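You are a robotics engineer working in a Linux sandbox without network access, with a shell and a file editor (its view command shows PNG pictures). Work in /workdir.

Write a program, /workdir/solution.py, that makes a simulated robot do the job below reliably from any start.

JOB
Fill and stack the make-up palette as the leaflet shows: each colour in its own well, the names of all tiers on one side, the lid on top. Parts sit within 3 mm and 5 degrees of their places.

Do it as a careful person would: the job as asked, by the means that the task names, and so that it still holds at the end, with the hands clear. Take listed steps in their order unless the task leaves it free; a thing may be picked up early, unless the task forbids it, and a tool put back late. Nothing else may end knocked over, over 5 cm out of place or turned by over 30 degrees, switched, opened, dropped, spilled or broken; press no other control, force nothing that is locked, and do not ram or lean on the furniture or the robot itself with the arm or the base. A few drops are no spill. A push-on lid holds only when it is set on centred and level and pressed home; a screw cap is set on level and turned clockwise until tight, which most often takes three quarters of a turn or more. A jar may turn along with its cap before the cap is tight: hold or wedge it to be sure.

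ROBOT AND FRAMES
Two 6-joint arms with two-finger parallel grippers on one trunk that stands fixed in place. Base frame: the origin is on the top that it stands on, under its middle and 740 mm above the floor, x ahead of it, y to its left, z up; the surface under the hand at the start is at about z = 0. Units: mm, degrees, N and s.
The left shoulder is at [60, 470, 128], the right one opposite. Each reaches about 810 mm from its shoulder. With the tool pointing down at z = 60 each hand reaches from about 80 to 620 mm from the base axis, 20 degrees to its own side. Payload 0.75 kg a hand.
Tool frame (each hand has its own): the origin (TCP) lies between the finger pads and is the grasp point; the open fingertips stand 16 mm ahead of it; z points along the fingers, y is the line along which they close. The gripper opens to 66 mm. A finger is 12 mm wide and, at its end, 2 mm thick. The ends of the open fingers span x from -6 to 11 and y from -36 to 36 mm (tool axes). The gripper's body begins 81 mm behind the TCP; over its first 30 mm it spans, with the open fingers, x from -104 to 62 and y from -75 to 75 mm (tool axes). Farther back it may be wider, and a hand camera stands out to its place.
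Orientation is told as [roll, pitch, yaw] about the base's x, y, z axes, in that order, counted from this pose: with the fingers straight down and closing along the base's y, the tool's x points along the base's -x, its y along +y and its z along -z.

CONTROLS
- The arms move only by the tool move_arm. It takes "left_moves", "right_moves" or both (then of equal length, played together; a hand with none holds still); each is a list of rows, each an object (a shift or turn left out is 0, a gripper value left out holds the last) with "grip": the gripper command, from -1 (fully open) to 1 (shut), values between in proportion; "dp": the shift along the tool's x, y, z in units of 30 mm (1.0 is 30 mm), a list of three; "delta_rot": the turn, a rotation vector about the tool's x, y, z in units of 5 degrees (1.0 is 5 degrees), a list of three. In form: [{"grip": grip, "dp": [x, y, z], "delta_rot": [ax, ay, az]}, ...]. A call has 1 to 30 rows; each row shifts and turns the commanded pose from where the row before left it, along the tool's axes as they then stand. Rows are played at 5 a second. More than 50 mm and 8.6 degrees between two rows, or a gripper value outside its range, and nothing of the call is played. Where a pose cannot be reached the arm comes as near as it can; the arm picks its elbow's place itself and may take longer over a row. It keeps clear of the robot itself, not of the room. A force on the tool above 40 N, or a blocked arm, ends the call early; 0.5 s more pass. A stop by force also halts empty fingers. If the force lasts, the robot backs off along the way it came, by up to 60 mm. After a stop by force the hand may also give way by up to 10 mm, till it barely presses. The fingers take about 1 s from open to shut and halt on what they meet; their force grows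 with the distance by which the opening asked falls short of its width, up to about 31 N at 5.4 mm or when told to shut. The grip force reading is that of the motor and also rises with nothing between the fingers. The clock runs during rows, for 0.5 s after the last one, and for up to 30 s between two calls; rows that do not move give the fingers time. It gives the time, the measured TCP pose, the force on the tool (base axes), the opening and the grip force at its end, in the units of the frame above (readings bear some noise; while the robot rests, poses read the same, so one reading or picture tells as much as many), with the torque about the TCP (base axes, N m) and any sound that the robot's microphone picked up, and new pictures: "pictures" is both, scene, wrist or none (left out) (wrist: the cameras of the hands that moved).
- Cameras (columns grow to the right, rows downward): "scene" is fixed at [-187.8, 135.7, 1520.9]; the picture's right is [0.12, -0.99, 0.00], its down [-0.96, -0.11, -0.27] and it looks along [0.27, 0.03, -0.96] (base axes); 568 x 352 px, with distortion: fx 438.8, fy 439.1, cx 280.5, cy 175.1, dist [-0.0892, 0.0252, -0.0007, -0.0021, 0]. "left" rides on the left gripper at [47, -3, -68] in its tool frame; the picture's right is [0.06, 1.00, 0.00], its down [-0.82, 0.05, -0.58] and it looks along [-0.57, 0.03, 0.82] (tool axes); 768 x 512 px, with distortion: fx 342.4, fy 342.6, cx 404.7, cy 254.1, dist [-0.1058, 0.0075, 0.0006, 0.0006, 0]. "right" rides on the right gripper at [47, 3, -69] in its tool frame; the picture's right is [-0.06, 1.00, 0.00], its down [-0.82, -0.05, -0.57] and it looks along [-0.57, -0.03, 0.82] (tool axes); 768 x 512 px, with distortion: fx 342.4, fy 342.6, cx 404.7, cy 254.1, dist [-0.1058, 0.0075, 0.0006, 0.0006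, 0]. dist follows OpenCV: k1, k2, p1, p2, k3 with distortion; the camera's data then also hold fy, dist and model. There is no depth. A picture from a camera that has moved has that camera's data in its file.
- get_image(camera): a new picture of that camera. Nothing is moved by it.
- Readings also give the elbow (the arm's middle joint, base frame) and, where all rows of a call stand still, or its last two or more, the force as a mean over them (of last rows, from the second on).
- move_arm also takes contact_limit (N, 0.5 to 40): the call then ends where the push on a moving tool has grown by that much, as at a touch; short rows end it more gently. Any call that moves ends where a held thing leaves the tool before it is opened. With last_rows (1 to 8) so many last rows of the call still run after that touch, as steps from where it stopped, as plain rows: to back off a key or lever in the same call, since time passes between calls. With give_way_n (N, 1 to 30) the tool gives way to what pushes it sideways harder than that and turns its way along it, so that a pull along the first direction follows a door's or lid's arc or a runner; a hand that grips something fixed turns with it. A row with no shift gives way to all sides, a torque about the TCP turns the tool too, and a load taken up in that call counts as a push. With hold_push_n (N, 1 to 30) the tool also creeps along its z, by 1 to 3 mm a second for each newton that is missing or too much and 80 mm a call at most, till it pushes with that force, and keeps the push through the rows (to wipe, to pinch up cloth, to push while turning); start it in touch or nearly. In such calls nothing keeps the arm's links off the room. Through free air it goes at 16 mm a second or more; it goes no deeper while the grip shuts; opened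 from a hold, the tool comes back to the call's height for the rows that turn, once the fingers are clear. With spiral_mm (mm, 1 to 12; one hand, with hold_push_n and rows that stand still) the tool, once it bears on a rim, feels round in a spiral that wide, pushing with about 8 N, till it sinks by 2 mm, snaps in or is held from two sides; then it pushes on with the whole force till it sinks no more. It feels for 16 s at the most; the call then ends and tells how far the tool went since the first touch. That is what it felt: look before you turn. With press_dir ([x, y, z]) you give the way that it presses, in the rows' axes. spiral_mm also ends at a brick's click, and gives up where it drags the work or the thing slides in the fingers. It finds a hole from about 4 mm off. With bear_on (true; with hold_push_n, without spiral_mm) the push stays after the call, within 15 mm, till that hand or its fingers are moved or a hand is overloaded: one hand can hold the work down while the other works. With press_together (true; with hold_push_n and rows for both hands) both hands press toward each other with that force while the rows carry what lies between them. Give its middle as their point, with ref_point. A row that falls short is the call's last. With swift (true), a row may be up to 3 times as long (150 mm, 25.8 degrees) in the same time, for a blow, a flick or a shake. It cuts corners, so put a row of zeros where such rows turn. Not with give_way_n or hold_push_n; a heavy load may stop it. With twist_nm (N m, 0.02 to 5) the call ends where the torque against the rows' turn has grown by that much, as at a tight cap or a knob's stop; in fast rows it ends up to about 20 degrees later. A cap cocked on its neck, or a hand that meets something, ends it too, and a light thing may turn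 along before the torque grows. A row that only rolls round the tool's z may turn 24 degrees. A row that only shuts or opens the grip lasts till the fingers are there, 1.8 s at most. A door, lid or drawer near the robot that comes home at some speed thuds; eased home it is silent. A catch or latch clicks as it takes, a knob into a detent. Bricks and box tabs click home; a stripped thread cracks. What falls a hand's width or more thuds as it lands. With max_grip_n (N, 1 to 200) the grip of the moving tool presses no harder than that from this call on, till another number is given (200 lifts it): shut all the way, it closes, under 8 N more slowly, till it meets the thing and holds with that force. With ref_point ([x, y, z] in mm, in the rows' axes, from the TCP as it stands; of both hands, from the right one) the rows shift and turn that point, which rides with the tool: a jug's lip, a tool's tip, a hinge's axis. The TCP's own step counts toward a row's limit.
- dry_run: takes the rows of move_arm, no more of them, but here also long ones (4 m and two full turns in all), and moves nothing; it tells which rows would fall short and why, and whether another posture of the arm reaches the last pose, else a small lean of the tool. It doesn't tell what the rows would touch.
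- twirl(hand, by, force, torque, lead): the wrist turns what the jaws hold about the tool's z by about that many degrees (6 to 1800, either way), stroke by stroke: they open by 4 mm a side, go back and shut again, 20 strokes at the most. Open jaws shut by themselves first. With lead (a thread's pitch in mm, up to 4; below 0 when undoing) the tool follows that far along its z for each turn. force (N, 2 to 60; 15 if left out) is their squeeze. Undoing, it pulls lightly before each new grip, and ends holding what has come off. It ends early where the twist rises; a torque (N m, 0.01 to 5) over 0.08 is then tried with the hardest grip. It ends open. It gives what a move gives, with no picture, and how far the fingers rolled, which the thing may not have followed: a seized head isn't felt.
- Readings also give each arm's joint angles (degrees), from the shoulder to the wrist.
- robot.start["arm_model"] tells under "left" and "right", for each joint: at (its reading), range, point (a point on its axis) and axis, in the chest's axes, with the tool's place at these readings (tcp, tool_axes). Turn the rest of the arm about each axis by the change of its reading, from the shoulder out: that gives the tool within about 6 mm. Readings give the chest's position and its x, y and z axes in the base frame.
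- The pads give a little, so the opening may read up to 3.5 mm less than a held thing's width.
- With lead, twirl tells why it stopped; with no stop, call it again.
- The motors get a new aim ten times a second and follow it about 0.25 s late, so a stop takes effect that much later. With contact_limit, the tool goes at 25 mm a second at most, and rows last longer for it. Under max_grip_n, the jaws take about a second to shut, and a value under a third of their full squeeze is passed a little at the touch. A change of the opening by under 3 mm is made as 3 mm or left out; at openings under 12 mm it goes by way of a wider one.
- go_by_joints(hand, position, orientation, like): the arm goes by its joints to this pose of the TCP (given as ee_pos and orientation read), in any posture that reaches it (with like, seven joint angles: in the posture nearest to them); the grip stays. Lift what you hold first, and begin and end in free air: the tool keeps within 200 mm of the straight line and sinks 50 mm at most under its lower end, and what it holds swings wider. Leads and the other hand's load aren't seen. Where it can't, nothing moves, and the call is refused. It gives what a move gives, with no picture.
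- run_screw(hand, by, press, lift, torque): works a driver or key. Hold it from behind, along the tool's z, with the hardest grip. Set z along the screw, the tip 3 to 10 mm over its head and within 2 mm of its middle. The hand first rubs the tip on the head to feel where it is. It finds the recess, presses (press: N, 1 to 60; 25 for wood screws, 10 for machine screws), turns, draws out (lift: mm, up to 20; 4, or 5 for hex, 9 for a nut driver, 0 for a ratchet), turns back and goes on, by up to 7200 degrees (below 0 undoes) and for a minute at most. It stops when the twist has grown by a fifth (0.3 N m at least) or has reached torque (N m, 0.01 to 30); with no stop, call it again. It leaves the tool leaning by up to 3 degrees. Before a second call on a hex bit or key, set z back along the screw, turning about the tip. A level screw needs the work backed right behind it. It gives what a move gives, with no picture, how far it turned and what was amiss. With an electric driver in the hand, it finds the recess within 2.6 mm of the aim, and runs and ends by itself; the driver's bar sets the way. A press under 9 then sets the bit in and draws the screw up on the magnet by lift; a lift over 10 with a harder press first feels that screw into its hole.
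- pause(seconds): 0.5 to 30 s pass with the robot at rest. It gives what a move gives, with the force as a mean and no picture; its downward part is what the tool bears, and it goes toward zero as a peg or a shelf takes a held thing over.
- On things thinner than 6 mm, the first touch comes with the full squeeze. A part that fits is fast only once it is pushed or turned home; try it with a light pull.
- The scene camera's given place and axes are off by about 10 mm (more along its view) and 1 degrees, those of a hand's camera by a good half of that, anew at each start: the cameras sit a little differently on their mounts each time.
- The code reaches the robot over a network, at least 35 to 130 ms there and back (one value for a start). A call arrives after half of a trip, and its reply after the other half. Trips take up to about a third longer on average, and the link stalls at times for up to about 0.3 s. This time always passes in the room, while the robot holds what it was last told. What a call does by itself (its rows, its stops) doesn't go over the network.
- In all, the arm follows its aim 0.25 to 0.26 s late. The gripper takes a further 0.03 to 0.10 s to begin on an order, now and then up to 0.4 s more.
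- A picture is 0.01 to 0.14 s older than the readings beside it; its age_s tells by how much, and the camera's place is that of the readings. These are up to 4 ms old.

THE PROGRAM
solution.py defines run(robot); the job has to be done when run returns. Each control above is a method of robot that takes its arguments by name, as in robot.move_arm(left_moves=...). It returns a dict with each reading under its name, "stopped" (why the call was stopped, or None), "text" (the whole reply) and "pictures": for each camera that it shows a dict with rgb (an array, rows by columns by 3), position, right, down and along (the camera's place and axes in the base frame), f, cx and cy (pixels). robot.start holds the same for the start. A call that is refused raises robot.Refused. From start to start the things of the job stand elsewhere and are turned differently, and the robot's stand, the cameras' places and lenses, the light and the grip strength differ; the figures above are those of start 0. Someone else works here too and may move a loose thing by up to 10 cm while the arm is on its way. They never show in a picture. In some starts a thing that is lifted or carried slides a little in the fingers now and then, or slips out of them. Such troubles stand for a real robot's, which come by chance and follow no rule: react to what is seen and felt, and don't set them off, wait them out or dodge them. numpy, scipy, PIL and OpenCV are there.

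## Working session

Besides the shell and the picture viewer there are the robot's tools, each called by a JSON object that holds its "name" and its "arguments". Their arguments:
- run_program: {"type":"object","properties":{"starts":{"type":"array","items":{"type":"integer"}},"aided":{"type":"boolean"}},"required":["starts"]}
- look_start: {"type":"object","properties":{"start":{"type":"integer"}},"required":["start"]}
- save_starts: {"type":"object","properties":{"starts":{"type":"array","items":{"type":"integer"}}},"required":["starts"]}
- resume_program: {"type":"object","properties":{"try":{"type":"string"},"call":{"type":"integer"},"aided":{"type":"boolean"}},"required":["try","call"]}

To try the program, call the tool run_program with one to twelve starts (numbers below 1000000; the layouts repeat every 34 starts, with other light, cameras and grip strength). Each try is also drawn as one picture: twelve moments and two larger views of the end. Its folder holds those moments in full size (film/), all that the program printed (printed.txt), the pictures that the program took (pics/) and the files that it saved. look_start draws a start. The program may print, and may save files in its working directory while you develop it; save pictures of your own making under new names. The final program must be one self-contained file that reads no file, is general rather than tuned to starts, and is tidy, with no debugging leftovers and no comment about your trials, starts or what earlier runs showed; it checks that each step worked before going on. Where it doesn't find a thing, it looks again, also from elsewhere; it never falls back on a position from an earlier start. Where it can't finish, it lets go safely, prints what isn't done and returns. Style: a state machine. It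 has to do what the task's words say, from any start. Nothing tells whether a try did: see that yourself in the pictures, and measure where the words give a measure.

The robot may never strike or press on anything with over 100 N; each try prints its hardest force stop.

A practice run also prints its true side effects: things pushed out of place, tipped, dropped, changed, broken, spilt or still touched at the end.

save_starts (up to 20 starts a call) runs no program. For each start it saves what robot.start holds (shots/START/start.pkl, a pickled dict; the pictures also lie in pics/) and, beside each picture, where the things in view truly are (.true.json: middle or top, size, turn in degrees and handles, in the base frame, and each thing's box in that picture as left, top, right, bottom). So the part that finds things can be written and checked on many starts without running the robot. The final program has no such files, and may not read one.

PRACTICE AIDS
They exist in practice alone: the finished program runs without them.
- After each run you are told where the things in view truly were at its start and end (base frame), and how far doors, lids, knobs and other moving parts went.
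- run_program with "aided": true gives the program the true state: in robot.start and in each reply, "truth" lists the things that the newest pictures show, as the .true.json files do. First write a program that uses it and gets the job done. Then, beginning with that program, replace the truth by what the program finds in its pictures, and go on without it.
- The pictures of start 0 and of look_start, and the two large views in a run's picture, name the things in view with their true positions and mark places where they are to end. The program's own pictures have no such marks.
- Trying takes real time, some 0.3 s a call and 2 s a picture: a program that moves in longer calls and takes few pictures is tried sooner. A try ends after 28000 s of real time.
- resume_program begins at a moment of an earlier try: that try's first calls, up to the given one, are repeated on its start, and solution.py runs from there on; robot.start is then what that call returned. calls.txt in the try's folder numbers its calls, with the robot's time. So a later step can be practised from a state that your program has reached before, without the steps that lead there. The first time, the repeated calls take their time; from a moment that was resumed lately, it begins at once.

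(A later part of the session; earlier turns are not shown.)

```bash
cd /workdir && cat src/h_arm.py src/i_table.py src/j_plan.py
```

```text
# -------------------------------------------------------------------------------------------- arms

JOINT_RANGE = np.array([(-165, 165), (-95, 68), (17, 168), (-120, 120), (14, 123), (-168, 168)], float)


class Blocked(Exception):
    """A move ended early."""


def in_range(joints):
    """The least distance of any joint from the end of its range."""
    return min((joints - JOINT_RANGE[:, 0]).min(), (JOINT_RANGE[:, 1] - joints).min())


def lead(joints, pull):
    """By how much the commands have to lead the soft joints; pull is 1 to move one forward, -1 backward."""
    reach = carry(rot(1, joints[1]) @ shift(*UPPER_ARM) @ rot(1, joints[2]), [0, 0, FOREARM])[0]
    sag = np.array([0.0, 0.22 - 0.00335 * reach, -0.3, 0.0, -0.04, 0.0])
    return sag + pull * np.array([0.18, 0.22 + 0.00205 * reach, 0.48, 0.2, 0.29, 0.22])


def berths(hand):
    """The arm's foot and the pole, each with the distance at which a tier can be turned beside it."""
    return (shoulder(hand)[:2], 225.0), (np.zeros(2), 175.0)


def between(hand, start, end):
    """Tool poses from start to end. The wrist goes straight, but round the arm's foot and the pole."""
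    def heading(points):
        return np.degrees(np.arctan2(*(points - shoulder(hand)[:2]).T[::-1]))

    def describe(pose):
        yaw, pitch, roll = Rotation.from_matrix((pose @ POINTING_DOWN)[:3, :3]).as_euler("ZYX", degrees=True)
        wrist = carry(pose, [0, 0, -HAND])[:2]
        return np.r_[wrist, pose[2, 3], wrap(yaw - heading(wrist)), pitch, roll]

    dense = np.linspace(describe(start), describe(end), 201)
    yaws, pitches = np.radians([dense[:, 3] + heading(dense[:, :2]), dense[:, 4]])
    to_tool = -HAND * np.transpose(np.sin(pitches) * [np.cos(yaws), np.sin(yaws)])
    for offset in (0, to_tool):
        for centre, radius in berths(hand):
            out = dense[:, :2] + offset - centre
            least = np.linspace(*np.minimum(length(out[[0, -1]]), radius), len(out))
            dense[:, :2] += out * np.maximum(least / length(out) - 1, 0)[:, None]
    dense[:, 3] += np.unwrap(heading(dense[:, :2]), period=360)
    change = np.diff(dense, axis=0)
    effort = np.r_[0, np.cumsum(np.maximum(length(change[:, :3]) / 40, length(change[:, 3:]) / 7.5) + 1e-9)]
    marks = np.linspace(0, effort[-1], int(np.ceil(effort[-1])) + 1)[1:]
    poses = [tool_pose(row[:3], *row[3:]) for row in np.transpose([np.interp(marks, effort, c) for c in dense.T])]
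    return [shift(*HAND * pose[:2, 2]) @ pose for pose in poses]


class Arm(Build):
    """One arm. Its methods take true tool poses; aim is the pose last commanded, as the robot reads it."""

    EASE = (0.55, 0.25, 0.1, 0.03, 0.0)         # what is left of a move's last step after each of its rows

    def __init__(self, robot, hand):
        super().__init__(hand, robot.start)
        self.robot, self.reply = robot, robot.start
        self.aim, self.view = read_tool(self.reply, hand), None
        self.trim = np.zeros(6)                 # what the joints have lately needed beyond their usual lead

    @property
    def joints(self):
        return inverse(self.hand, read_tool(self.reply, self.hand))

    @property
    def tool(self):
        return self.true_pose(self.joints)

    @property
    def opening(self):
        return self.reply[self.hand + "_width"]

    def _command(self, joints, pull=0.0):
        return joints + lead(joints, pull) + self.trim

    def anchor(self):
        """Makes the commanded pose known again by commanding the arm to stay where it is."""
        aim = forward(self.hand, self._command(self.joints))
        angles = Rotation.from_matrix((aim @ POINTING_DOWN)[:3, :3]).as_euler("xyz", degrees=True)
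        with suppress(self.robot.Refused):
            self.reply = self.robot.go_by_joints(hand=self.hand, position=aim[:3, 3].tolist(), orientation=angles.tolist(),
                                                 like=self.reply[self.hand + "_joint angles"])
            self.aim = aim

    def _play(self, rows, picture=False, **options):
        for first in range(0, len(rows), 30):
            last = first + 30 >= len(rows)
            self.reply = self.robot.move_arm(**{self.hand + "_moves": rows[first:first + 30]}, **options,
                                             pictures="wrist" if picture and last else "none")
            if self.reply["stopped"]:
                self.aim = read_tool(self.reply, self.hand)
                raise Blocked(self.reply["stopped"])
        if picture:
            self.view = View(self, self.reply)
        return self.view

    def _rows_to(self, command):
        """Rows that take the commanded pose to these joints."""
        start = inverse(self.hand, self.aim)
        change = inv(self.aim) @ forward(self.hand, command)
        count = int(max(length(change[:3, 3]) / 48, length(turn_of(change)) / 8.3)) + 1
        rows = []
        for joints in np.linspace(start, command, count + 1)[1:]:
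            change, self.aim = inv(self.aim) @ forward(self.hand, joints), forward(self.hand, joints)
            rows.append({"dp": (change[:3, 3] / 30).tolist(), "delta_rot": (turn_of(change) / 5).tolist()})
        return rows

    def go(self, *poses, picture=False, opening=None, **options):
        """Moves through the poses, leading each joint by its friction, and eases to rest. Gives the latest View."""
        path = [self.joints] + [self.joints_for(pose) for start, end in zip((self.tool, *poses), poses)
                                for pose in between(self.hand, start, end)]
        path[-1:] = [path[-1] + rest * (path[-2] - path[-1]) for rest in self.EASE]
        rows, pull = [], np.zeros(6)
        for before, joints in zip(path, path[1:]):
            pull = np.clip(pull + 8 * (joints - before), -1, 1)
            rows += self._rows_to(self._command(joints, pull))
        if opening is not None:
            rows[0]["grip"] = 1 - 2 * opening / FULL_OPENING
        view = self._play(rows + [{}] * 2, picture, **options)
        if not options:
            self.trim += 0.3 * np.clip(path[-1] - self.joints, -0.6, 0.6) * (np.abs(pull) == 1)
        return view

    def grip(self, opening, force=200, picture=False):
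        """Takes the strain off the joints, so that the hand stays put, and moves the fingers."""
        rows = self._rows_to(self._command(self.joints)) + [{"grip": 1 - 2 * opening / FULL_OPENING}, {}]
        return self._play(rows, picture, max_grip_n=force)

    def rise(self, *heights, **options):
        """Goes straight up, through these heights above where it is."""
        return self.go(*(shift(z=height) @ self.tool for height in heights), **options)

# --------------------------------------------------------------------------------------- the table

def upright(pose, z=None):
    """A part's pose with its tilt taken out, and at the height z if that is given."""
    x, y, middle = carry(pose, [0, 0, GRIP_HEIGHT])
    return level(x, y, middle - GRIP_HEIGHT if z is None else z, yaw_of(pose))


class Table:
    """Where the parts were last seen, which of them are in the palette, and what else stands in the way."""

    LEAN = 0.5                                  # the leaflet leans back by this much of its height

    def __init__(self, views):
        self.poses, self.seated = {}, ["base"]
        chart = Map(views, 0.0)
        covered = np.uint8((chart.votes(View.is_wood) < 0.3) & (chart.points[..., 0] > 440))
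        fixed = cv2.morphologyEx(covered, cv2.MORPH_OPEN, np.ones((31, 31)))
        self.corner = chart.low
        self.open_space = cv2.distanceTransform(1 - fixed, cv2.DIST_L2, 5) * Map.CELL
        ahead = chart.points[(fixed > 0) & (np.abs(chart.points[..., 1]) < 400), 0]
        self.front = ahead.min(initial=chart.points[..., 0].max())
        self.note_pans(views)
        for name in PALETTE:
            if name not in self.poses:
                self.find(views, name)

    @property
    def slabs(self):
        """The slabs that the palette has so far, from the bottom up."""
        return [name for name in self.seated if shape_of(name) in SLABS]

    @property
    def height(self):
        return max([pose[2, 3] + shape_of(name).size[2] for name, pose in self.poses.items()] + [BASE.size[2]])

    def seat(self, name):
        tier, place = place_of(name)
        return self.poses[tier] @ place

    def from_fixtures(self, points):
        """How far points are from the leaflet and the other things at the back, and from the robot's pole and feet."""
        cells = (points[..., :2] - self.LEAN * points[..., 2:] * [1, 0] - self.corner) / Map.CELL
        last = np.array(self.open_space.shape[::-1]) - 1
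        gaps = [sample(self.open_space, np.clip(cells, 0, last)), length(points[..., :2]) - 40]
        foot = np.maximum(105 - 0.3 * points[..., 2], 78)
        return np.min(gaps + [length(points[..., :2] - shoulder(hand)[:2]) - foot for hand in SIDE], 0)

    def from_part(self, points, name):
        shape, local = shape_of(name), carry(inv(self.poses[name]), points)
        radius = shape.size[1] / 2 if shape is ROUND else 0.0
        out = np.abs(local[..., :2]) - np.array(shape.size[:2]) / 2 + radius
        aside = length(np.maximum(out, 0)) + np.minimum(out.max(-1), 0) - radius
        return np.maximum(aside, local[..., 2] - shape.size[2])

    def clearance(self, points, ignore=()):
        parts = [self.from_part(points, name) for name in self.poses if name not in ignore]
        return np.min([self.from_fixtures(points), *parts], 0)

    def note(self, name, pose):
        """Notes a part's pose, turned as nearly as before as its looks allow."""
        if name in self.poses:
            turn = yaw_of(self.poses[name]) - yaw_of(pose)
            pose = pose @ rot(2, turn if shape_of(name) is ROUND else 180 * np.round(turn / 180))
        self.put(name, pose)

    def put(self, name, pose):
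        """Notes a part's pose; with the palette's highest slab goes all that is in the palette."""
        self.poses[name] = pose
        if name in self.seated:
            for count, slab in enumerate(self.slabs[::-1]):
                self.poses[slab] = shift(z=-count * SHOULDER) @ pose
            for part in self.seated:
                if shape_of(part) not in SLABS:
                    self.poses[part] = self.seat(part)

    def _contents(self, name, pose):
        """The shapes and poses of the parts in a tier at this pose."""
        return [(shape_of(part), pose @ place_of(part)[1]) for part in self.seated[1:] if place_of(part)[0] == name]

    def _filled(self, name):
        return [round(place[0, 3], 1) for _, place in self._contents(name, np.eye(4))]

    def blindness(self, view, name, screens):
        """The cost of a picture for showing few of the near edges that tell a tier's place along its length."""
        pose = self.poses[name]
        points, outward = edges_in_sight(view, shape_of(name), pose, self._filled(name), [*screens, *self._contents(name, pose)])
        distances = length(carry(pose, points[np.abs(outward[:, 0]) > 0.7]) - view.camera[:3, 3])
        return 40 / (1 + ((120 / distances) ** 2).sum())

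    def fit(self, views, name, pose, reach, rise=0.7, tilt=0.01, screens=()):
        """Fits a part's edges to pictures, near a pose whose height and tilt are in doubt by so much.

        Gives the pose and how well it is borne out: over a half where the part is there."""
        shape, spread = shape_of(name), np.array([reach, reach, rise, tilt, tilt, reach])
        if shape in PANS:
            return fit_face(views, shape, pose, reach, spread)
        return fit_edges(views, shape, pose, reach, spread, self._filled(name), [*screens, *self._contents(name, pose)])

    def has_colour(self, views, name, pose, screens=()):
        """Whether the pictures show a part's own colour at this pose, as far as they show the place."""
        shape, colour = PALETTE[name]
        points = shape.outline(-4.0 if shape is APPLICATOR else -7.0, shape.size[2])
        points = carry(pose, points[np.abs(points[:, 0]) < shape.face[0] / 2])
        verdicts = []
        for view in views:
            rgb = view.colours(points, [*screens, *self._contents(name, pose)])
            if len(rgb) > 5 and shape in PANS:
                verdicts.append(name in Pan(view, shape, pose, gaps_of(view, np.median(rgb, 0))).names())
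            elif len(rgb) > 5:
                verdicts.append(np.median(view.gap(rgb, colour)) < 1.8)
        return any(verdicts) or not verdicts

    def pan_in_hand(self, view, name, pose):
        """Which pan this is, judged in the hand's own shadow, where there is no glare."""
        shape, shaded = shape_of(name), copy(view)
        shaded.wood = view.wood - 0.4
        gaps = gaps_of(shaded, np.median(view.colours(carry(pose, shape.outline(-7.0, shape.size[2]))), 0))
        loose = [other for other in PALETTE if shape_of(other) is shape and other not in self.seated]
        return min(loose, key=lambda other: gaps[other] - 0.15 * (other == name))

    def sight(self, views, name, screens=()):
        """Measures a part anew; tells whether the pictures show it near where it was."""
        pose = self.poses[name]
        if name in self.seated:
            pose, share = self.fit(views, name, upright(pose, SHOULDER * self.slabs.index(name)), 5.0, screens=screens)
        elif pose[2, 3] < RAISED:
            pose, share = self.fit(views, name, upright(pose, 0.0), 5.0, screens=screens)
        else:
            pose, share = self.fit(views, name, pose, 5.0, 4.0, 10.0, screens)
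        there = share > 0.5 and (name in self.seated or self.has_colour(views, name, pose, screens))
        log('  sight', name, pose[:3, 3], round(yaw_of(pose), 1), 'moved', (inv(self.poses[name]) @ pose)[:3, 3], 'tilt', round(tilt_of(pose), 1), 'q', round(share, 2), there)
        if there:
            self.note(name, pose)
        return there

    def note_pans(self, views, but=None):
        """Notes the loose pans that the pictures show beyond doubt, each where most of them show it."""
        seen = {}
        for view in views:
            for pan in pans_in(view):
                if len(pan.names()) == 1 and pan.among_wood() and self.from_fixtures(pan.on_table()[:3, 3]) > 0:
                    seen.setdefault(pan.names()[0], []).insert(0, pan.on_table())
        for name, poses in seen.items():
            if name not in self.seated and name != but:
                self.note(name, min(poses, key=lambda pose: sum(min(apart(pose, other), 8) for other in poses)))

    def find(self, views, name):
        """Looks for a part anywhere in the pictures; tells whether it is there."""
        for pose in self._pans(views, name) if shape_of(name) in PANS else self._long_parts(views, name):
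            if self.from_fixtures(pose[:3, 3]) > 0:
                self.note(name, pose)
                log('  found', name, pose[:3, 3], round(yaw_of(pose), 1))
                return True
        return False

    def _pans(self, views, name):
        for view in views[::-1]:
            for pan in pans_in(view, self.height):
                rivals = [other for other in self.poses if other != name and pan.gaps[other] < pan.gaps[name] + 0.35]
                sight_line = np.linspace(pan.on_table()[:3, 3], pan.pose[:3, 3], 5) * [1, 1, 0]
                if name in pan.names() and all(self.from_part(sight_line, other).min() > -2 for other in rivals):
                    raised = pan.pose[2, 3] > 0.12 * length(view.camera[:3, 3] - pan.pose[:3, 3])
                    yield pan.pose if raised else pan.on_table()

    def _long_parts(self, views, name):
        shape, stack = shape_of(name), SHOULDER * (len(self.slabs) - 1)
        twins = [pose for other, pose in self.poses.items() if other != name and PALETTE[other] == PALETTE[name]]
        for z in [stack] if name in self.seated else [0.0, stack + SHOULDER + 3]:
            for score, x, y, yaw in Map(views, z + (6 if shape is APPLICATOR else 19)).places(name, 3):
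                pose = level(x, y, z, yaw)
                if score > 0.3 and all(apart(pose, twin) > 10 for twin in twins):
                    marks = carry(pose, np.outer(np.linspace(-0.4, 0.4, 5), [shape.size[0], 0, 0]))
                    near = sorted(views, key=lambda view: length(view.camera[:3, 3] - pose[:3, 3]) / (len(view.colours(marks)) + 0.1))
                    loose = z > 0 and name not in self.seated
                    pose, share = self.fit(near[:2], name, pose, 5.0, *((6.0, 5.0) if loose else ()))
                    if share > 0.5 and self.has_colour(near[:2], name, pose):
                        yield pose

# ---------------------------------------------------------------------------------------- planning

PAD = np.array([3.5, 0.0, 13.0])                # the spot between the fingertips that grips (tool frame)
PITCHES = (0, -10, -20, -28, -35)
HOVER = 50.0
RELAY_COST = 6.0

# Points of the gripper's +y half when it is shut: x, y, z, whether they open with it, and the room they want.
GRIPPER = np.array([(x, y, z, opens, room) for xs, ys, z, opens, room in [
    ((-1.3, 3.7, 8.7), (0, 2), 16, 1, 4), ((-5, 11), (5,), 6, 1, 4), ((-10, 14), (12,), -8, 1, 5),
    ((-19, 19), (22,), -32, 1, 8), ((-20, 30), (30, 50), -41, 1, 8), ((40, 62), (0, 20), -58, 0, 10),
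    ((-104, -50, 0, 62), (0, 40, 75), -81, 0, 20), ((-104, 62), (0, 75), -125, 0, 20),
    ((-45, 45), (0, 45), -200, 0, 20)] for x in xs for y in ys], float)


def grasp_at(turn, pitch):
    """The tool's pose in the frame of a part that it grips."""
    return tool_pose((0, 0, GRIP_HEIGHT), turn, pitch) @ shift(*-PAD)


def width_across(name, turn):
    shape = shape_of(name)
    return shape.size[0] if shape is BLUSH and turn % 180 else shape.size[1]


def strain(arm, tool):
    """The cost of a tool pose to the arm; it is infinite beyond the joints' ranges."""
    joints = arm.joints_for(tool)
    room, stretch = in_range(joints), max(48 - joints[2], 0)
    return max(14 - room, 0) ** 2 / 20 + (stretch / 12) ** 2 if room > 0 else np.inf


def crowding(table, tools, openings, ignore=()):
    """The cost of tool poses for coming near other things."""
    half = GRIPPER[:, :3] + np.multiply.outer(np.array(openings) / 2, GRIPPER[:, 3:4] * [0, 1, 0])
    points = np.array([carry(tool, np.vstack([own, own * [1, -1, 1]])) for tool, own in zip(tools, half)])
    room = (table.clearance(points, ignore) / np.tile(GRIPPER[:, 4], 2)).min(1)
    return 12 * np.maximum(1 - room, 0) ** 2


@dataclass
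class Plan:
    """How a part is moved: the arm, its grasp, and the part's turn on its seat or on a free spot."""
    cost: float
    arm: Arm
    turn: int
    pitch: int
    end_turn: int
    spot: np.ndarray = None

    @property
    def grasp(self):
        return grasp_at(self.turn, self.pitch)


class Planner:
    def __init__(self, arms, table):
        self.arms, self.table = arms, table
        self.failed = []                        # the tool poses with which a part could not be taken or put

    def holds(self, name, pose, ignore):
        """For each way of holding a part (arm, pitch, turn), the least cost of doing so at a pose, and the turn."""
        shape = shape_of(name)
        ways = list(itertools.product(PITCHES, range(0, 360, shape.step)))
        tools = [pose @ grasp_at(turn, pitch) for pitch, turn in ways]
        openings = [min(width_across(name, turn) + 14, FULL_OPENING) for _, turn in ways]
        best = {}
        for (pitch, turn), tool, cost in zip(ways, tools, crowding(self.table, tools, openings, ignore)):
            cost += (pitch / 13) ** 2 + (width_across(name, turn) > shape.size[1])
            cost += sum(5 * (apart(tool, other) < 15 and length(turn_of(inv(tool) @ other)) < 25) for other in self.failed)
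            for arm in self.arms:
                total = cost + max(strain(arm, tool), strain(arm, shift(z=HOVER) @ tool))
                hold = arm, pitch, turn % shape.symmetry
                best[hold] = min(best.get(hold, (np.inf, 0)), (total, turn))
        return best

    @staticmethod
    def join(start, end, spot=None):
        """The best plan for the holds at two places."""
        hold = min(start, key=lambda hold: start[hold][0] + end[hold][0])
        return Plan(start[hold][0] + end[hold][0], hold[0], start[hold][1], hold[1], end[hold][1] - start[hold][1], spot)

    def free_spots(self, name, count):
        """Poses on the bare table that both arms reach, the handiest first."""
        shape = shape_of(name)
        spots = [level(x, y, 0, yaw) for x in range(120, 440, 20) for y in range(-140, 141, 20)
                 for yaw in range(0, 180, 180 if shape is ROUND else 30)]
        outlines = np.array([carry(spot, shape.outline(z=1.0)[::2]) for spot in spots])
        room = self.table.clearance(outlines, [name]).min(1)
        reach = np.max([length(outlines[..., :2] - shoulder(hand)[:2]).max(1) for hand in SIDE], 0)
        chosen = []
        for k in np.argsort(reach + 4 * np.maximum(40 - room, 0)):
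            if room[k] > 16 and all(apart(spots[k], other) > 50 or abs(yaw_of(spots[k]) - yaw_of(other)) > 40 for other in chosen):
                chosen.append(spots[k])
                if len(chosen) == count:
                    break
        return chosen

    def to_seat(self, name):
        """The plan that takes a part to its seat, or first to a free spot where it can be gripped anew."""
        start = self.holds(name, upright(self.table.poses[name]), [name])
        end = self.holds(name, self.table.seat(name), [name, place_of(name)[0]])
        plans = [self.join(start, end)]
        if plans[0].cost > RELAY_COST:
            for spot in self.free_spots(name, 6):
                between_them = self.holds(name, spot, [name])
                plans.append(self.join(start, between_them, spot))
                plans[-1].cost += self.join(between_them, end).cost + RELAY_COST
        return min(plans, key=lambda plan: plan.cost)

    def vantages(self, point, distance, yaws, pitches):
        """The arms and tool poses that show a point between the open fingers, the best first."""
        ways = list(itertools.product(yaws, pitches))
        tools = [tool_pose(point, yaw, pitch) @ shift(0.5 * distance, 0, -0.87 * distance - TIP) for yaw, pitch in ways]
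        costs = crowding(self.table, [shift(z=-15) @ tool for tool in tools], [FULL_OPENING] * len(tools))
        found = [(cost + strain(arm, tool) + k / 100, arm, tool) for k, (tool, cost) in enumerate(zip(tools, costs)) for arm in self.arms]
        return [(arm, tool) for cost, arm, tool in sorted(found, key=lambda entry: entry[0]) if cost < 12]
```

```bash
cd /workdir && cat src/d_view.py src/e_edges.py
```

```text
# ---------------------------------------------------------------------------------------- pictures

# The outline of the +y finger as the hand's camera sees it, with the gripper shut (tool frame).
FINGER_EDGE = np.array([[18.1, 22.3, -32.1], [8.7, 0.25, 16.6], [-1.3, -0.15, 15.65], [-18.75, 4.75, -32.1]])
TO_TINT = np.float32([[1 / 3, 1, 0], [1 / 3, -1, 1], [1 / 3, 0, -1]])
CLIPPED = 249


def sample(image, pixels):
    """An image's values at pixels of any array shape."""
    count = pixels.size // 2
    flat = np.zeros((count // 256 + 1, 256, 2), np.float32)
    flat.reshape(-1, 2)[:count] = np.clip(pixels.reshape(-1, 2), -50, 2000)
    values = cv2.remap(image, flat, None, cv2.INTER_LINEAR).reshape((-1,) + image.shape[2:])
    return values[:count].reshape(pixels.shape[:-1] + image.shape[2:])


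def wood_in(rgb):
    """The logarithms of the table's red, green and blue in a picture."""
    logs = np.log(rgb + 4)
    tint, clipped = logs @ TO_TINT, rgb.max(2) > CLIPPED
    wood = np.all((tint > (4.2, -0.1, 0.22)) & (tint < (5.6, 0.4, 0.6)), 2) & (clipped | (tint[..., 1] > 0.08))
    if np.mean(wood & ~clipped) < 0.02:
        return np.float32([5.3, 5.08, 4.72])
    return np.median((logs - logs[..., 2:])[wood & ~clipped], 0) + np.median(logs[wood, 2])


class View:
    """A picture of a hand's camera, with the joints as they were read."""

    def __init__(self, arm, reply):
        picture = reply["pictures"][arm.hand]
        self.arm, self.opening = arm, reply[arm.hand + "_width"]
        self.joints = inverse(arm.hand, read_tool(reply, arm.hand))
        self.focal = np.array([picture["f"], picture["fy"]])
        self.centre, self.bend = np.array([picture["cx"], picture["cy"]]), np.array(picture["dist"])
        self.rgb = cv2.GaussianBlur(picture["rgb"].astype(np.float32), (0, 0), 0.7)
        self.wood = wood_in(self.rgb[::4, ::4])
        self.update()

    def update(self):
        """Takes over the arm's present calibration."""
        self.tool = self.arm.true_pose(self.joints)
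        self.camera = self.tool @ self.arm.mount
        self.free = self._beside_fingers()

    def moved_to(self, tool):
        """A stand-in that tells what would be in sight from another pose of the tool."""
        view = copy(self)
        view.tool, view.camera = tool, tool @ self.arm.mount
        return view

    def pixels(self, seen):
        """Where points given in the camera's frame lie in the picture."""
        x = seen[..., :2] / np.maximum(seen[..., 2:], 1.0)
        r2 = np.minimum((x * x).sum(-1, keepdims=True), 3.5)
        k1, k2, p1, p2 = self.bend[:4]
        skew = 2 * x * (x @ [p2, p1])[..., None] + r2 * [p2, p1]
        return (x * (1 + k1 * r2 + k2 * r2 * r2) + skew) * self.focal + self.centre

    def project(self, points):
        return self.pixels(carry(inv(self.camera), points))

    def rays(self, pixels):
        """The directions of pixels in the camera's frame."""
        rays = np.ones(np.shape(pixels)[:-1] + (3,))
        rays[..., :2] = (pixels - self.centre) / self.focal
        for _ in range(12):
            rays[..., :2] += 1.2 * (pixels - self.pixels(rays)) / self.focal
        return rays

    def on_plane(self, pixels, z):
        rays = self.rays(pixels) @ self.camera[:3, :3].T
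        return self.camera[:3, 3] + rays * (z - self.camera[2, 3]) / np.minimum(rays[..., 2:], -0.05)

    def shows(self, pixels, screens=()):
        """Which pixels are hidden neither by the gripper nor by screens, the shapes and poses of parts."""
        free = self.free.copy() if screens else self.free
        for shape, pose in screens:
            corners = self.project(carry(pose, np.vstack([shape.outline(1.0), shape.outline(1.0, shape.size[2] + 0.5)])))
            cv2.fillConvexPoly(free, cv2.convexHull(np.int32(corners)), 0)
        return sample(free, pixels) > 0.99

    def colours(self, points, screens=()):
        """The colours of those points that are in sight."""
        pixels = self.project(points)
        return sample(self.rgb, pixels[self.shows(pixels, screens)])

    def tint(self, rgb, expected):
        """Colours relative to the table; clipped channels are filled in as the expected tint would have them."""
        logs, like = np.log(rgb + 4) - self.wood, np.float32(expected) @ np.linalg.inv(TO_TINT)
        clipped = rgb > CLIPPED
        light = np.maximum((logs - like).max(-1), np.where(clipped.all(-1), 0, -9))
        return np.where(clipped, like + light[..., None], logs) @ TO_TINT

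    def gap(self, rgb, colour):
        """How unlike a part's colour these are; 1 is about as far as light and shade take them."""
        shade, glare = np.float32(colour).reshape(-1, 3)[[0, -1]]
        leeway = np.float32([0.4, 0.08, 0.11]) + np.float32([0, 0.17, 0.17]) * np.abs(shade + glare) / 2
        gap, span = (self.tint(rgb, glare) - shade) / leeway, (glare - shade) / leeway
        return length(gap - np.clip(gap @ span / (span @ span + 1e-6), 0, 1)[..., None] * span)

    def is_wood(self, rgb):
        return np.all(np.abs(self.tint(rgb, (0, 0, 0)) - (-0.12, 0.015, 0.01)) < (0.53, 0.075, 0.13), -1) & (rgb[..., 2] < CLIPPED)

    def finger_edges(self):
        return [(FINGER_EDGE + [0, self.opening / 2, 0]) * [1, side, 1] for side in (-1, 1)]

    def _beside_fingers(self):
        """1 where the picture shows the room, 0 where it shows the gripper."""
        free = np.ones(self.rgb.shape[:2], np.float32)
        for side, (root, tip, heel, foot) in zip((-1, 1), self.finger_edges()):
            hump = np.array([28.5, side * (self.opening / 2 + 14), -41.0])
            corners = [hump + [0, side * 30, 0], hump, root, tip, heel, foot + 0.5 * (foot - heel)]
            line = np.concatenate([np.linspace(a, b, 6) for a, b in zip(corners, corners[1:])])
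            line = self.pixels(carry(inv(self.arm.mount), line))
            rim = self.centre[0] + side * 600
            outline = np.int32(np.round([[rim, line[0, 1]], *line, [line[-1, 0], 900], [rim, 900]]))
            cv2.fillPoly(free, [outline], 0)
            cv2.polylines(free, [outline], True, 0, 7)
        free[:2], free[-2:], free[:, :2], free[:, -2:] = 0, 0, 0, 0
        return free

# ------------------------------------------------------------------------------------------- edges

def image_normals(view, points, tangents):
    pixels = view.project(points)
    along = view.project(points + 0.1 * tangents) - pixels
    return pixels, along[:, ::-1] * [-1, 1] / np.maximum(length(along), 1e-9)[:, None]


def edge_profiles(view, pixels, normals, reach):
    """The colour gradient across edges: offsets in pixels, gradients, and where they are in sight."""
    offsets = np.arange(-reach - 0.5, reach + 0.6, 0.5)
    line = pixels[:, None] + offsets[:, None] * normals[:, None]
    sideways = normals[:, None, ::-1] * [-1, 1]
    colours = sum(sample(view.rgb, line + k * sideways) for k in (-1.5, 0, 1.5)) / 3
    gradients = (colours[:, 2:] - colours[:, :-2]) / np.sqrt(colours.mean((1, 2), keepdims=True) + 20)
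    return offsets[1:-1], gradients, view.shows(line[:, 1:-1])


def peaks_of(offsets, strength):
    """Marks the local maxima of profiles and gives their places between the samples."""
    before, here, after = strength[:, :-2], strength[:, 1:-1], strength[:, 2:]
    places = offsets[1:-1] + 0.25 * (after - before) / np.maximum(2 * here - before - after, 1e-6)
    return np.where((here > before) & (here >= after), here, 0.0), places


def fit_face(views, shape, pose, reach, spread):
    """Fits the border of a pan's top, within reach; spread is the doubt in the six ways of nudge.

    The first edge from the inside, by hue or by brightness too, is the colour's or else the metal rim's.
    Gives the pose and the share of the whole border that was found where the pose has it."""
    a, b = np.array(shape.face) / 2
    points, outward = ring(a, b, b if shape is ROUND else 1.0, 0, step=2.0)
    top, total = pose @ shift(z=shape.size[2]), len(points) * len(views)
    tangents = np.cross([0, 0, 1], outward) @ top[:3, :3].T

    def fitted(brightness, rim):
        found = []
        for view, pixels, normals, offsets, gradients, shown in profiles:
            strength, places = peaks_of(offsets, length(gradients - (1 - brightness) * gradients.mean(2, keepdims=True)))
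            strength *= shown[:, 1:-1]
            clear = strength > np.maximum(0.15, 0.35 * strength.max(1, keepdims=True))
            edges = pixels + places[np.arange(len(points)), clear.argmax(1)][:, None] * normals
            good = clear.any(1) & view.shows(pixels)
            found.append((view, (points + rim * outward)[good], edges[good], normals[good]))

        def misfit(x):
            return np.concatenate([((view.project(carry(top @ nudge(x), border)) - edges) * normals).sum(1) / 0.5
                                   for view, border, edges, normals in found])

        x = solve(misfit, change, spread, width=1.5)
        errors = misfit(x)
        cost = np.log1p((errors / 1.5) ** 2).sum() + total - len(errors) + ((x / spread) ** 2).sum()
        return cost, x, (np.abs(errors) < 2).sum() / total

    change = np.zeros(6)
    for window in (reach, reach / 2 + 0.5, 1.5):
        profiles = []
        for view in views:
            scale = view.focal[0] / length(top[:3, 3] - view.camera[:3, 3])
            pixels, normals = image_normals(view, carry(top @ nudge(change), points), tangents)
            profiles.append((view, pixels, normals, *edge_profiles(view, pixels, normals, np.ceil(window * scale + 1.5))))
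        fits = [fitted(brightness, rim) for brightness in (1.0, 0.15) for rim in (0.0, shape.size[1] / 2 - b)]
        _, change, share = min(fits, key=lambda fit: fit[0])
    return top @ nudge(change) @ shift(z=-shape.size[2]), share


def slab_edges(shape, eye, filled):
    """The edges of a tier or the lid that can be seen from eye: points and outward normals."""
    def seen(edge, least=-9.0, most=9.0):
        points, normals = edge
        lean = ((eye - points) * normals).sum(1) / (eye[2] - points[:, 2])
        return [array[(least < lean) & (lean < most)] for array in edge]

    (a, b), top = np.array(shape.face) / 2, shape.size[2]
    ledge = ring(shape.size[0] / 2, shape.size[1] / 2, 3.0, SHOULDER)
    edges = [seen(ledge, least=-0.85 if shape.wells else -9.0),
             seen(ring(shape.size[0] / 2, shape.size[1] / 2, 3.0, 0.3, step=6.0), least=0.15)]
    if shape.wells:
        edges += [seen(ring(a, b, 2.0, SHOULDER), least=0.3), seen(ring(a, b, 2.0, top - CHAMFER), least=-1.0),
                  ring(a - CHAMFER, b - CHAMFER, 2.0, top, step=6.0)]
    for centre in set(shape.wells) - set(filled):
        edges += [seen(ring(*shape.well, top - CHAMFER, centre), most=1.0),
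                  seen(ring(*shape.well, SHOULDER + 0.3, centre), most=-0.3),
                  ring(*np.array(shape.well) + CHAMFER, top, centre, step=6.0)]
    return [np.vstack(arrays) for arrays in zip(*edges)]


def applicator_edges(eye):
    """The outline of an applicator's handle and of its two tips as seen from eye."""
    def outline(a, b, radius):
        points, normals = ring(a, b, radius, middle, step=1.5)
        lean = ((eye - points) * normals).sum(1, keepdims=True) / (eye[2] - middle)
        rounding = radius * ((normals - lean * [0, 0, 1]) / np.hypot(1, lean) - normals)
        return points + rounding - np.sign(lean) * [0, 0, middle - radius], normals, lean[:, 0]

    middle = APPLICATOR.size[2] / 2
    handle, outward, lean = outline(*np.array(APPLICATOR.face) / 2, 2.3)
    tips, around, _ = outline(APPLICATOR.size[0] / 2, 5.2, 3.3)
    clear, beyond = (np.abs(outward[:, 0]) < 0.5) | (lean < -0.1), np.abs(tips[:, 0]) > 27
    return np.vstack([handle[clear], tips[beyond]]), np.vstack([outward[clear], around[beyond]])


def edges_in_sight(view, shape, pose, filled, screens):
    """The edges of a part that a picture shows: points and outward normals.

    filled are the wells in use, and screens are the shapes and poses of parts in front."""
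    eye = carry(inv(pose), view.camera[:3, 3])
    points, outward = applicator_edges(eye) if shape is APPLICATOR else slab_edges(shape, eye, filled)
    shown = view.shows(view.project(carry(pose, points)), screens)
    return points[shown], outward[shown]


def best_step(slopes, offsets, profiles, window):
    """The level shift and turn, within a window, that lays the edges on the strongest gradients."""
    grid = np.linspace(-window, window, 2 * int(np.ceil(window / 0.5)) + 1)
    steps = np.array([(x, y, 0, 0, 0, turn * 0.7) for x in grid for y in grid for turn in grid])
    smooth = cv2.GaussianBlur(profiles, (7, 1), 1.2)
    places = np.clip(np.rint((steps @ slopes.T - offsets[0]) * 2), 0, len(offsets) - 1).astype(int)
    return steps[smooth[np.arange(len(slopes)), places].sum(1).argmax()]


def fit_edges(views, shape, pose, reach, spread, filled=(), screens=()):
    """Fits a tier, the lid or an applicator to the edges in pictures, as fit_face does a pan.

    Gives the pose and the share that was found of the edges in sight, or of the crosswise ones if less."""
    change, spread = np.zeros(6), np.array(spread, float)
    for window in (reach, 1.0):
        slopes, profiles, crosswise = [], [], []
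        now = pose @ nudge(change)
        for view in views:
            points, outward = edges_in_sight(view, shape, now, filled, screens)
            pixels, normals = image_normals(view, carry(now, points), np.cross([0, 0, 1], outward) @ now[:3, :3].T)
            slopes.append(np.transpose([((view.project(carry(now @ nudge(d), points)) - pixels) * normals).sum(1) * 10
                                        for d in np.eye(6) / 10]))
            offsets, gradients, shown = edge_profiles(view, pixels, normals, np.ceil(window * 6))
            profiles.append(np.sqrt(np.minimum(length(gradients), 2.0) * shown + 0.03))
            crosswise.extend(np.abs(outward[:, 0]) > 0.7)
        slopes, profiles = np.vstack(slopes), np.vstack(profiles).astype(np.float32)
        if len(slopes) < 30 or sum(crosswise) < 4:
            return pose, 0.0
        few = slice(None, None, len(slopes) // 400 + 1)
        step = best_step(slopes[few], offsets, profiles[few], window)
        strength, places = peaks_of(offsets, profiles)
        weight = np.maximum(strength - 0.35, 0)
        for blur in (1.5, 1.0, 0.8, 0.7, 0.7, 0.7):
            gaps = places - (slopes @ step)[:, None]
            pull = weight * np.exp(-0.5 * (gaps / blur) ** 2)
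            trust = pull.sum(1) / (pull.sum(1) + 0.15)
            gap = (pull * gaps).sum(1) / (pull.sum(1) + 1e-9)
            information = (slopes.T * trust) @ slopes / 4 + np.diag(spread ** -2)
            step += np.linalg.solve(information, slopes.T @ (trust * gap) / 4 - (change + step) / spread ** 2)
        change += step
    return pose @ nudge(change), min(trust.mean(), trust[crosswise].mean())
```

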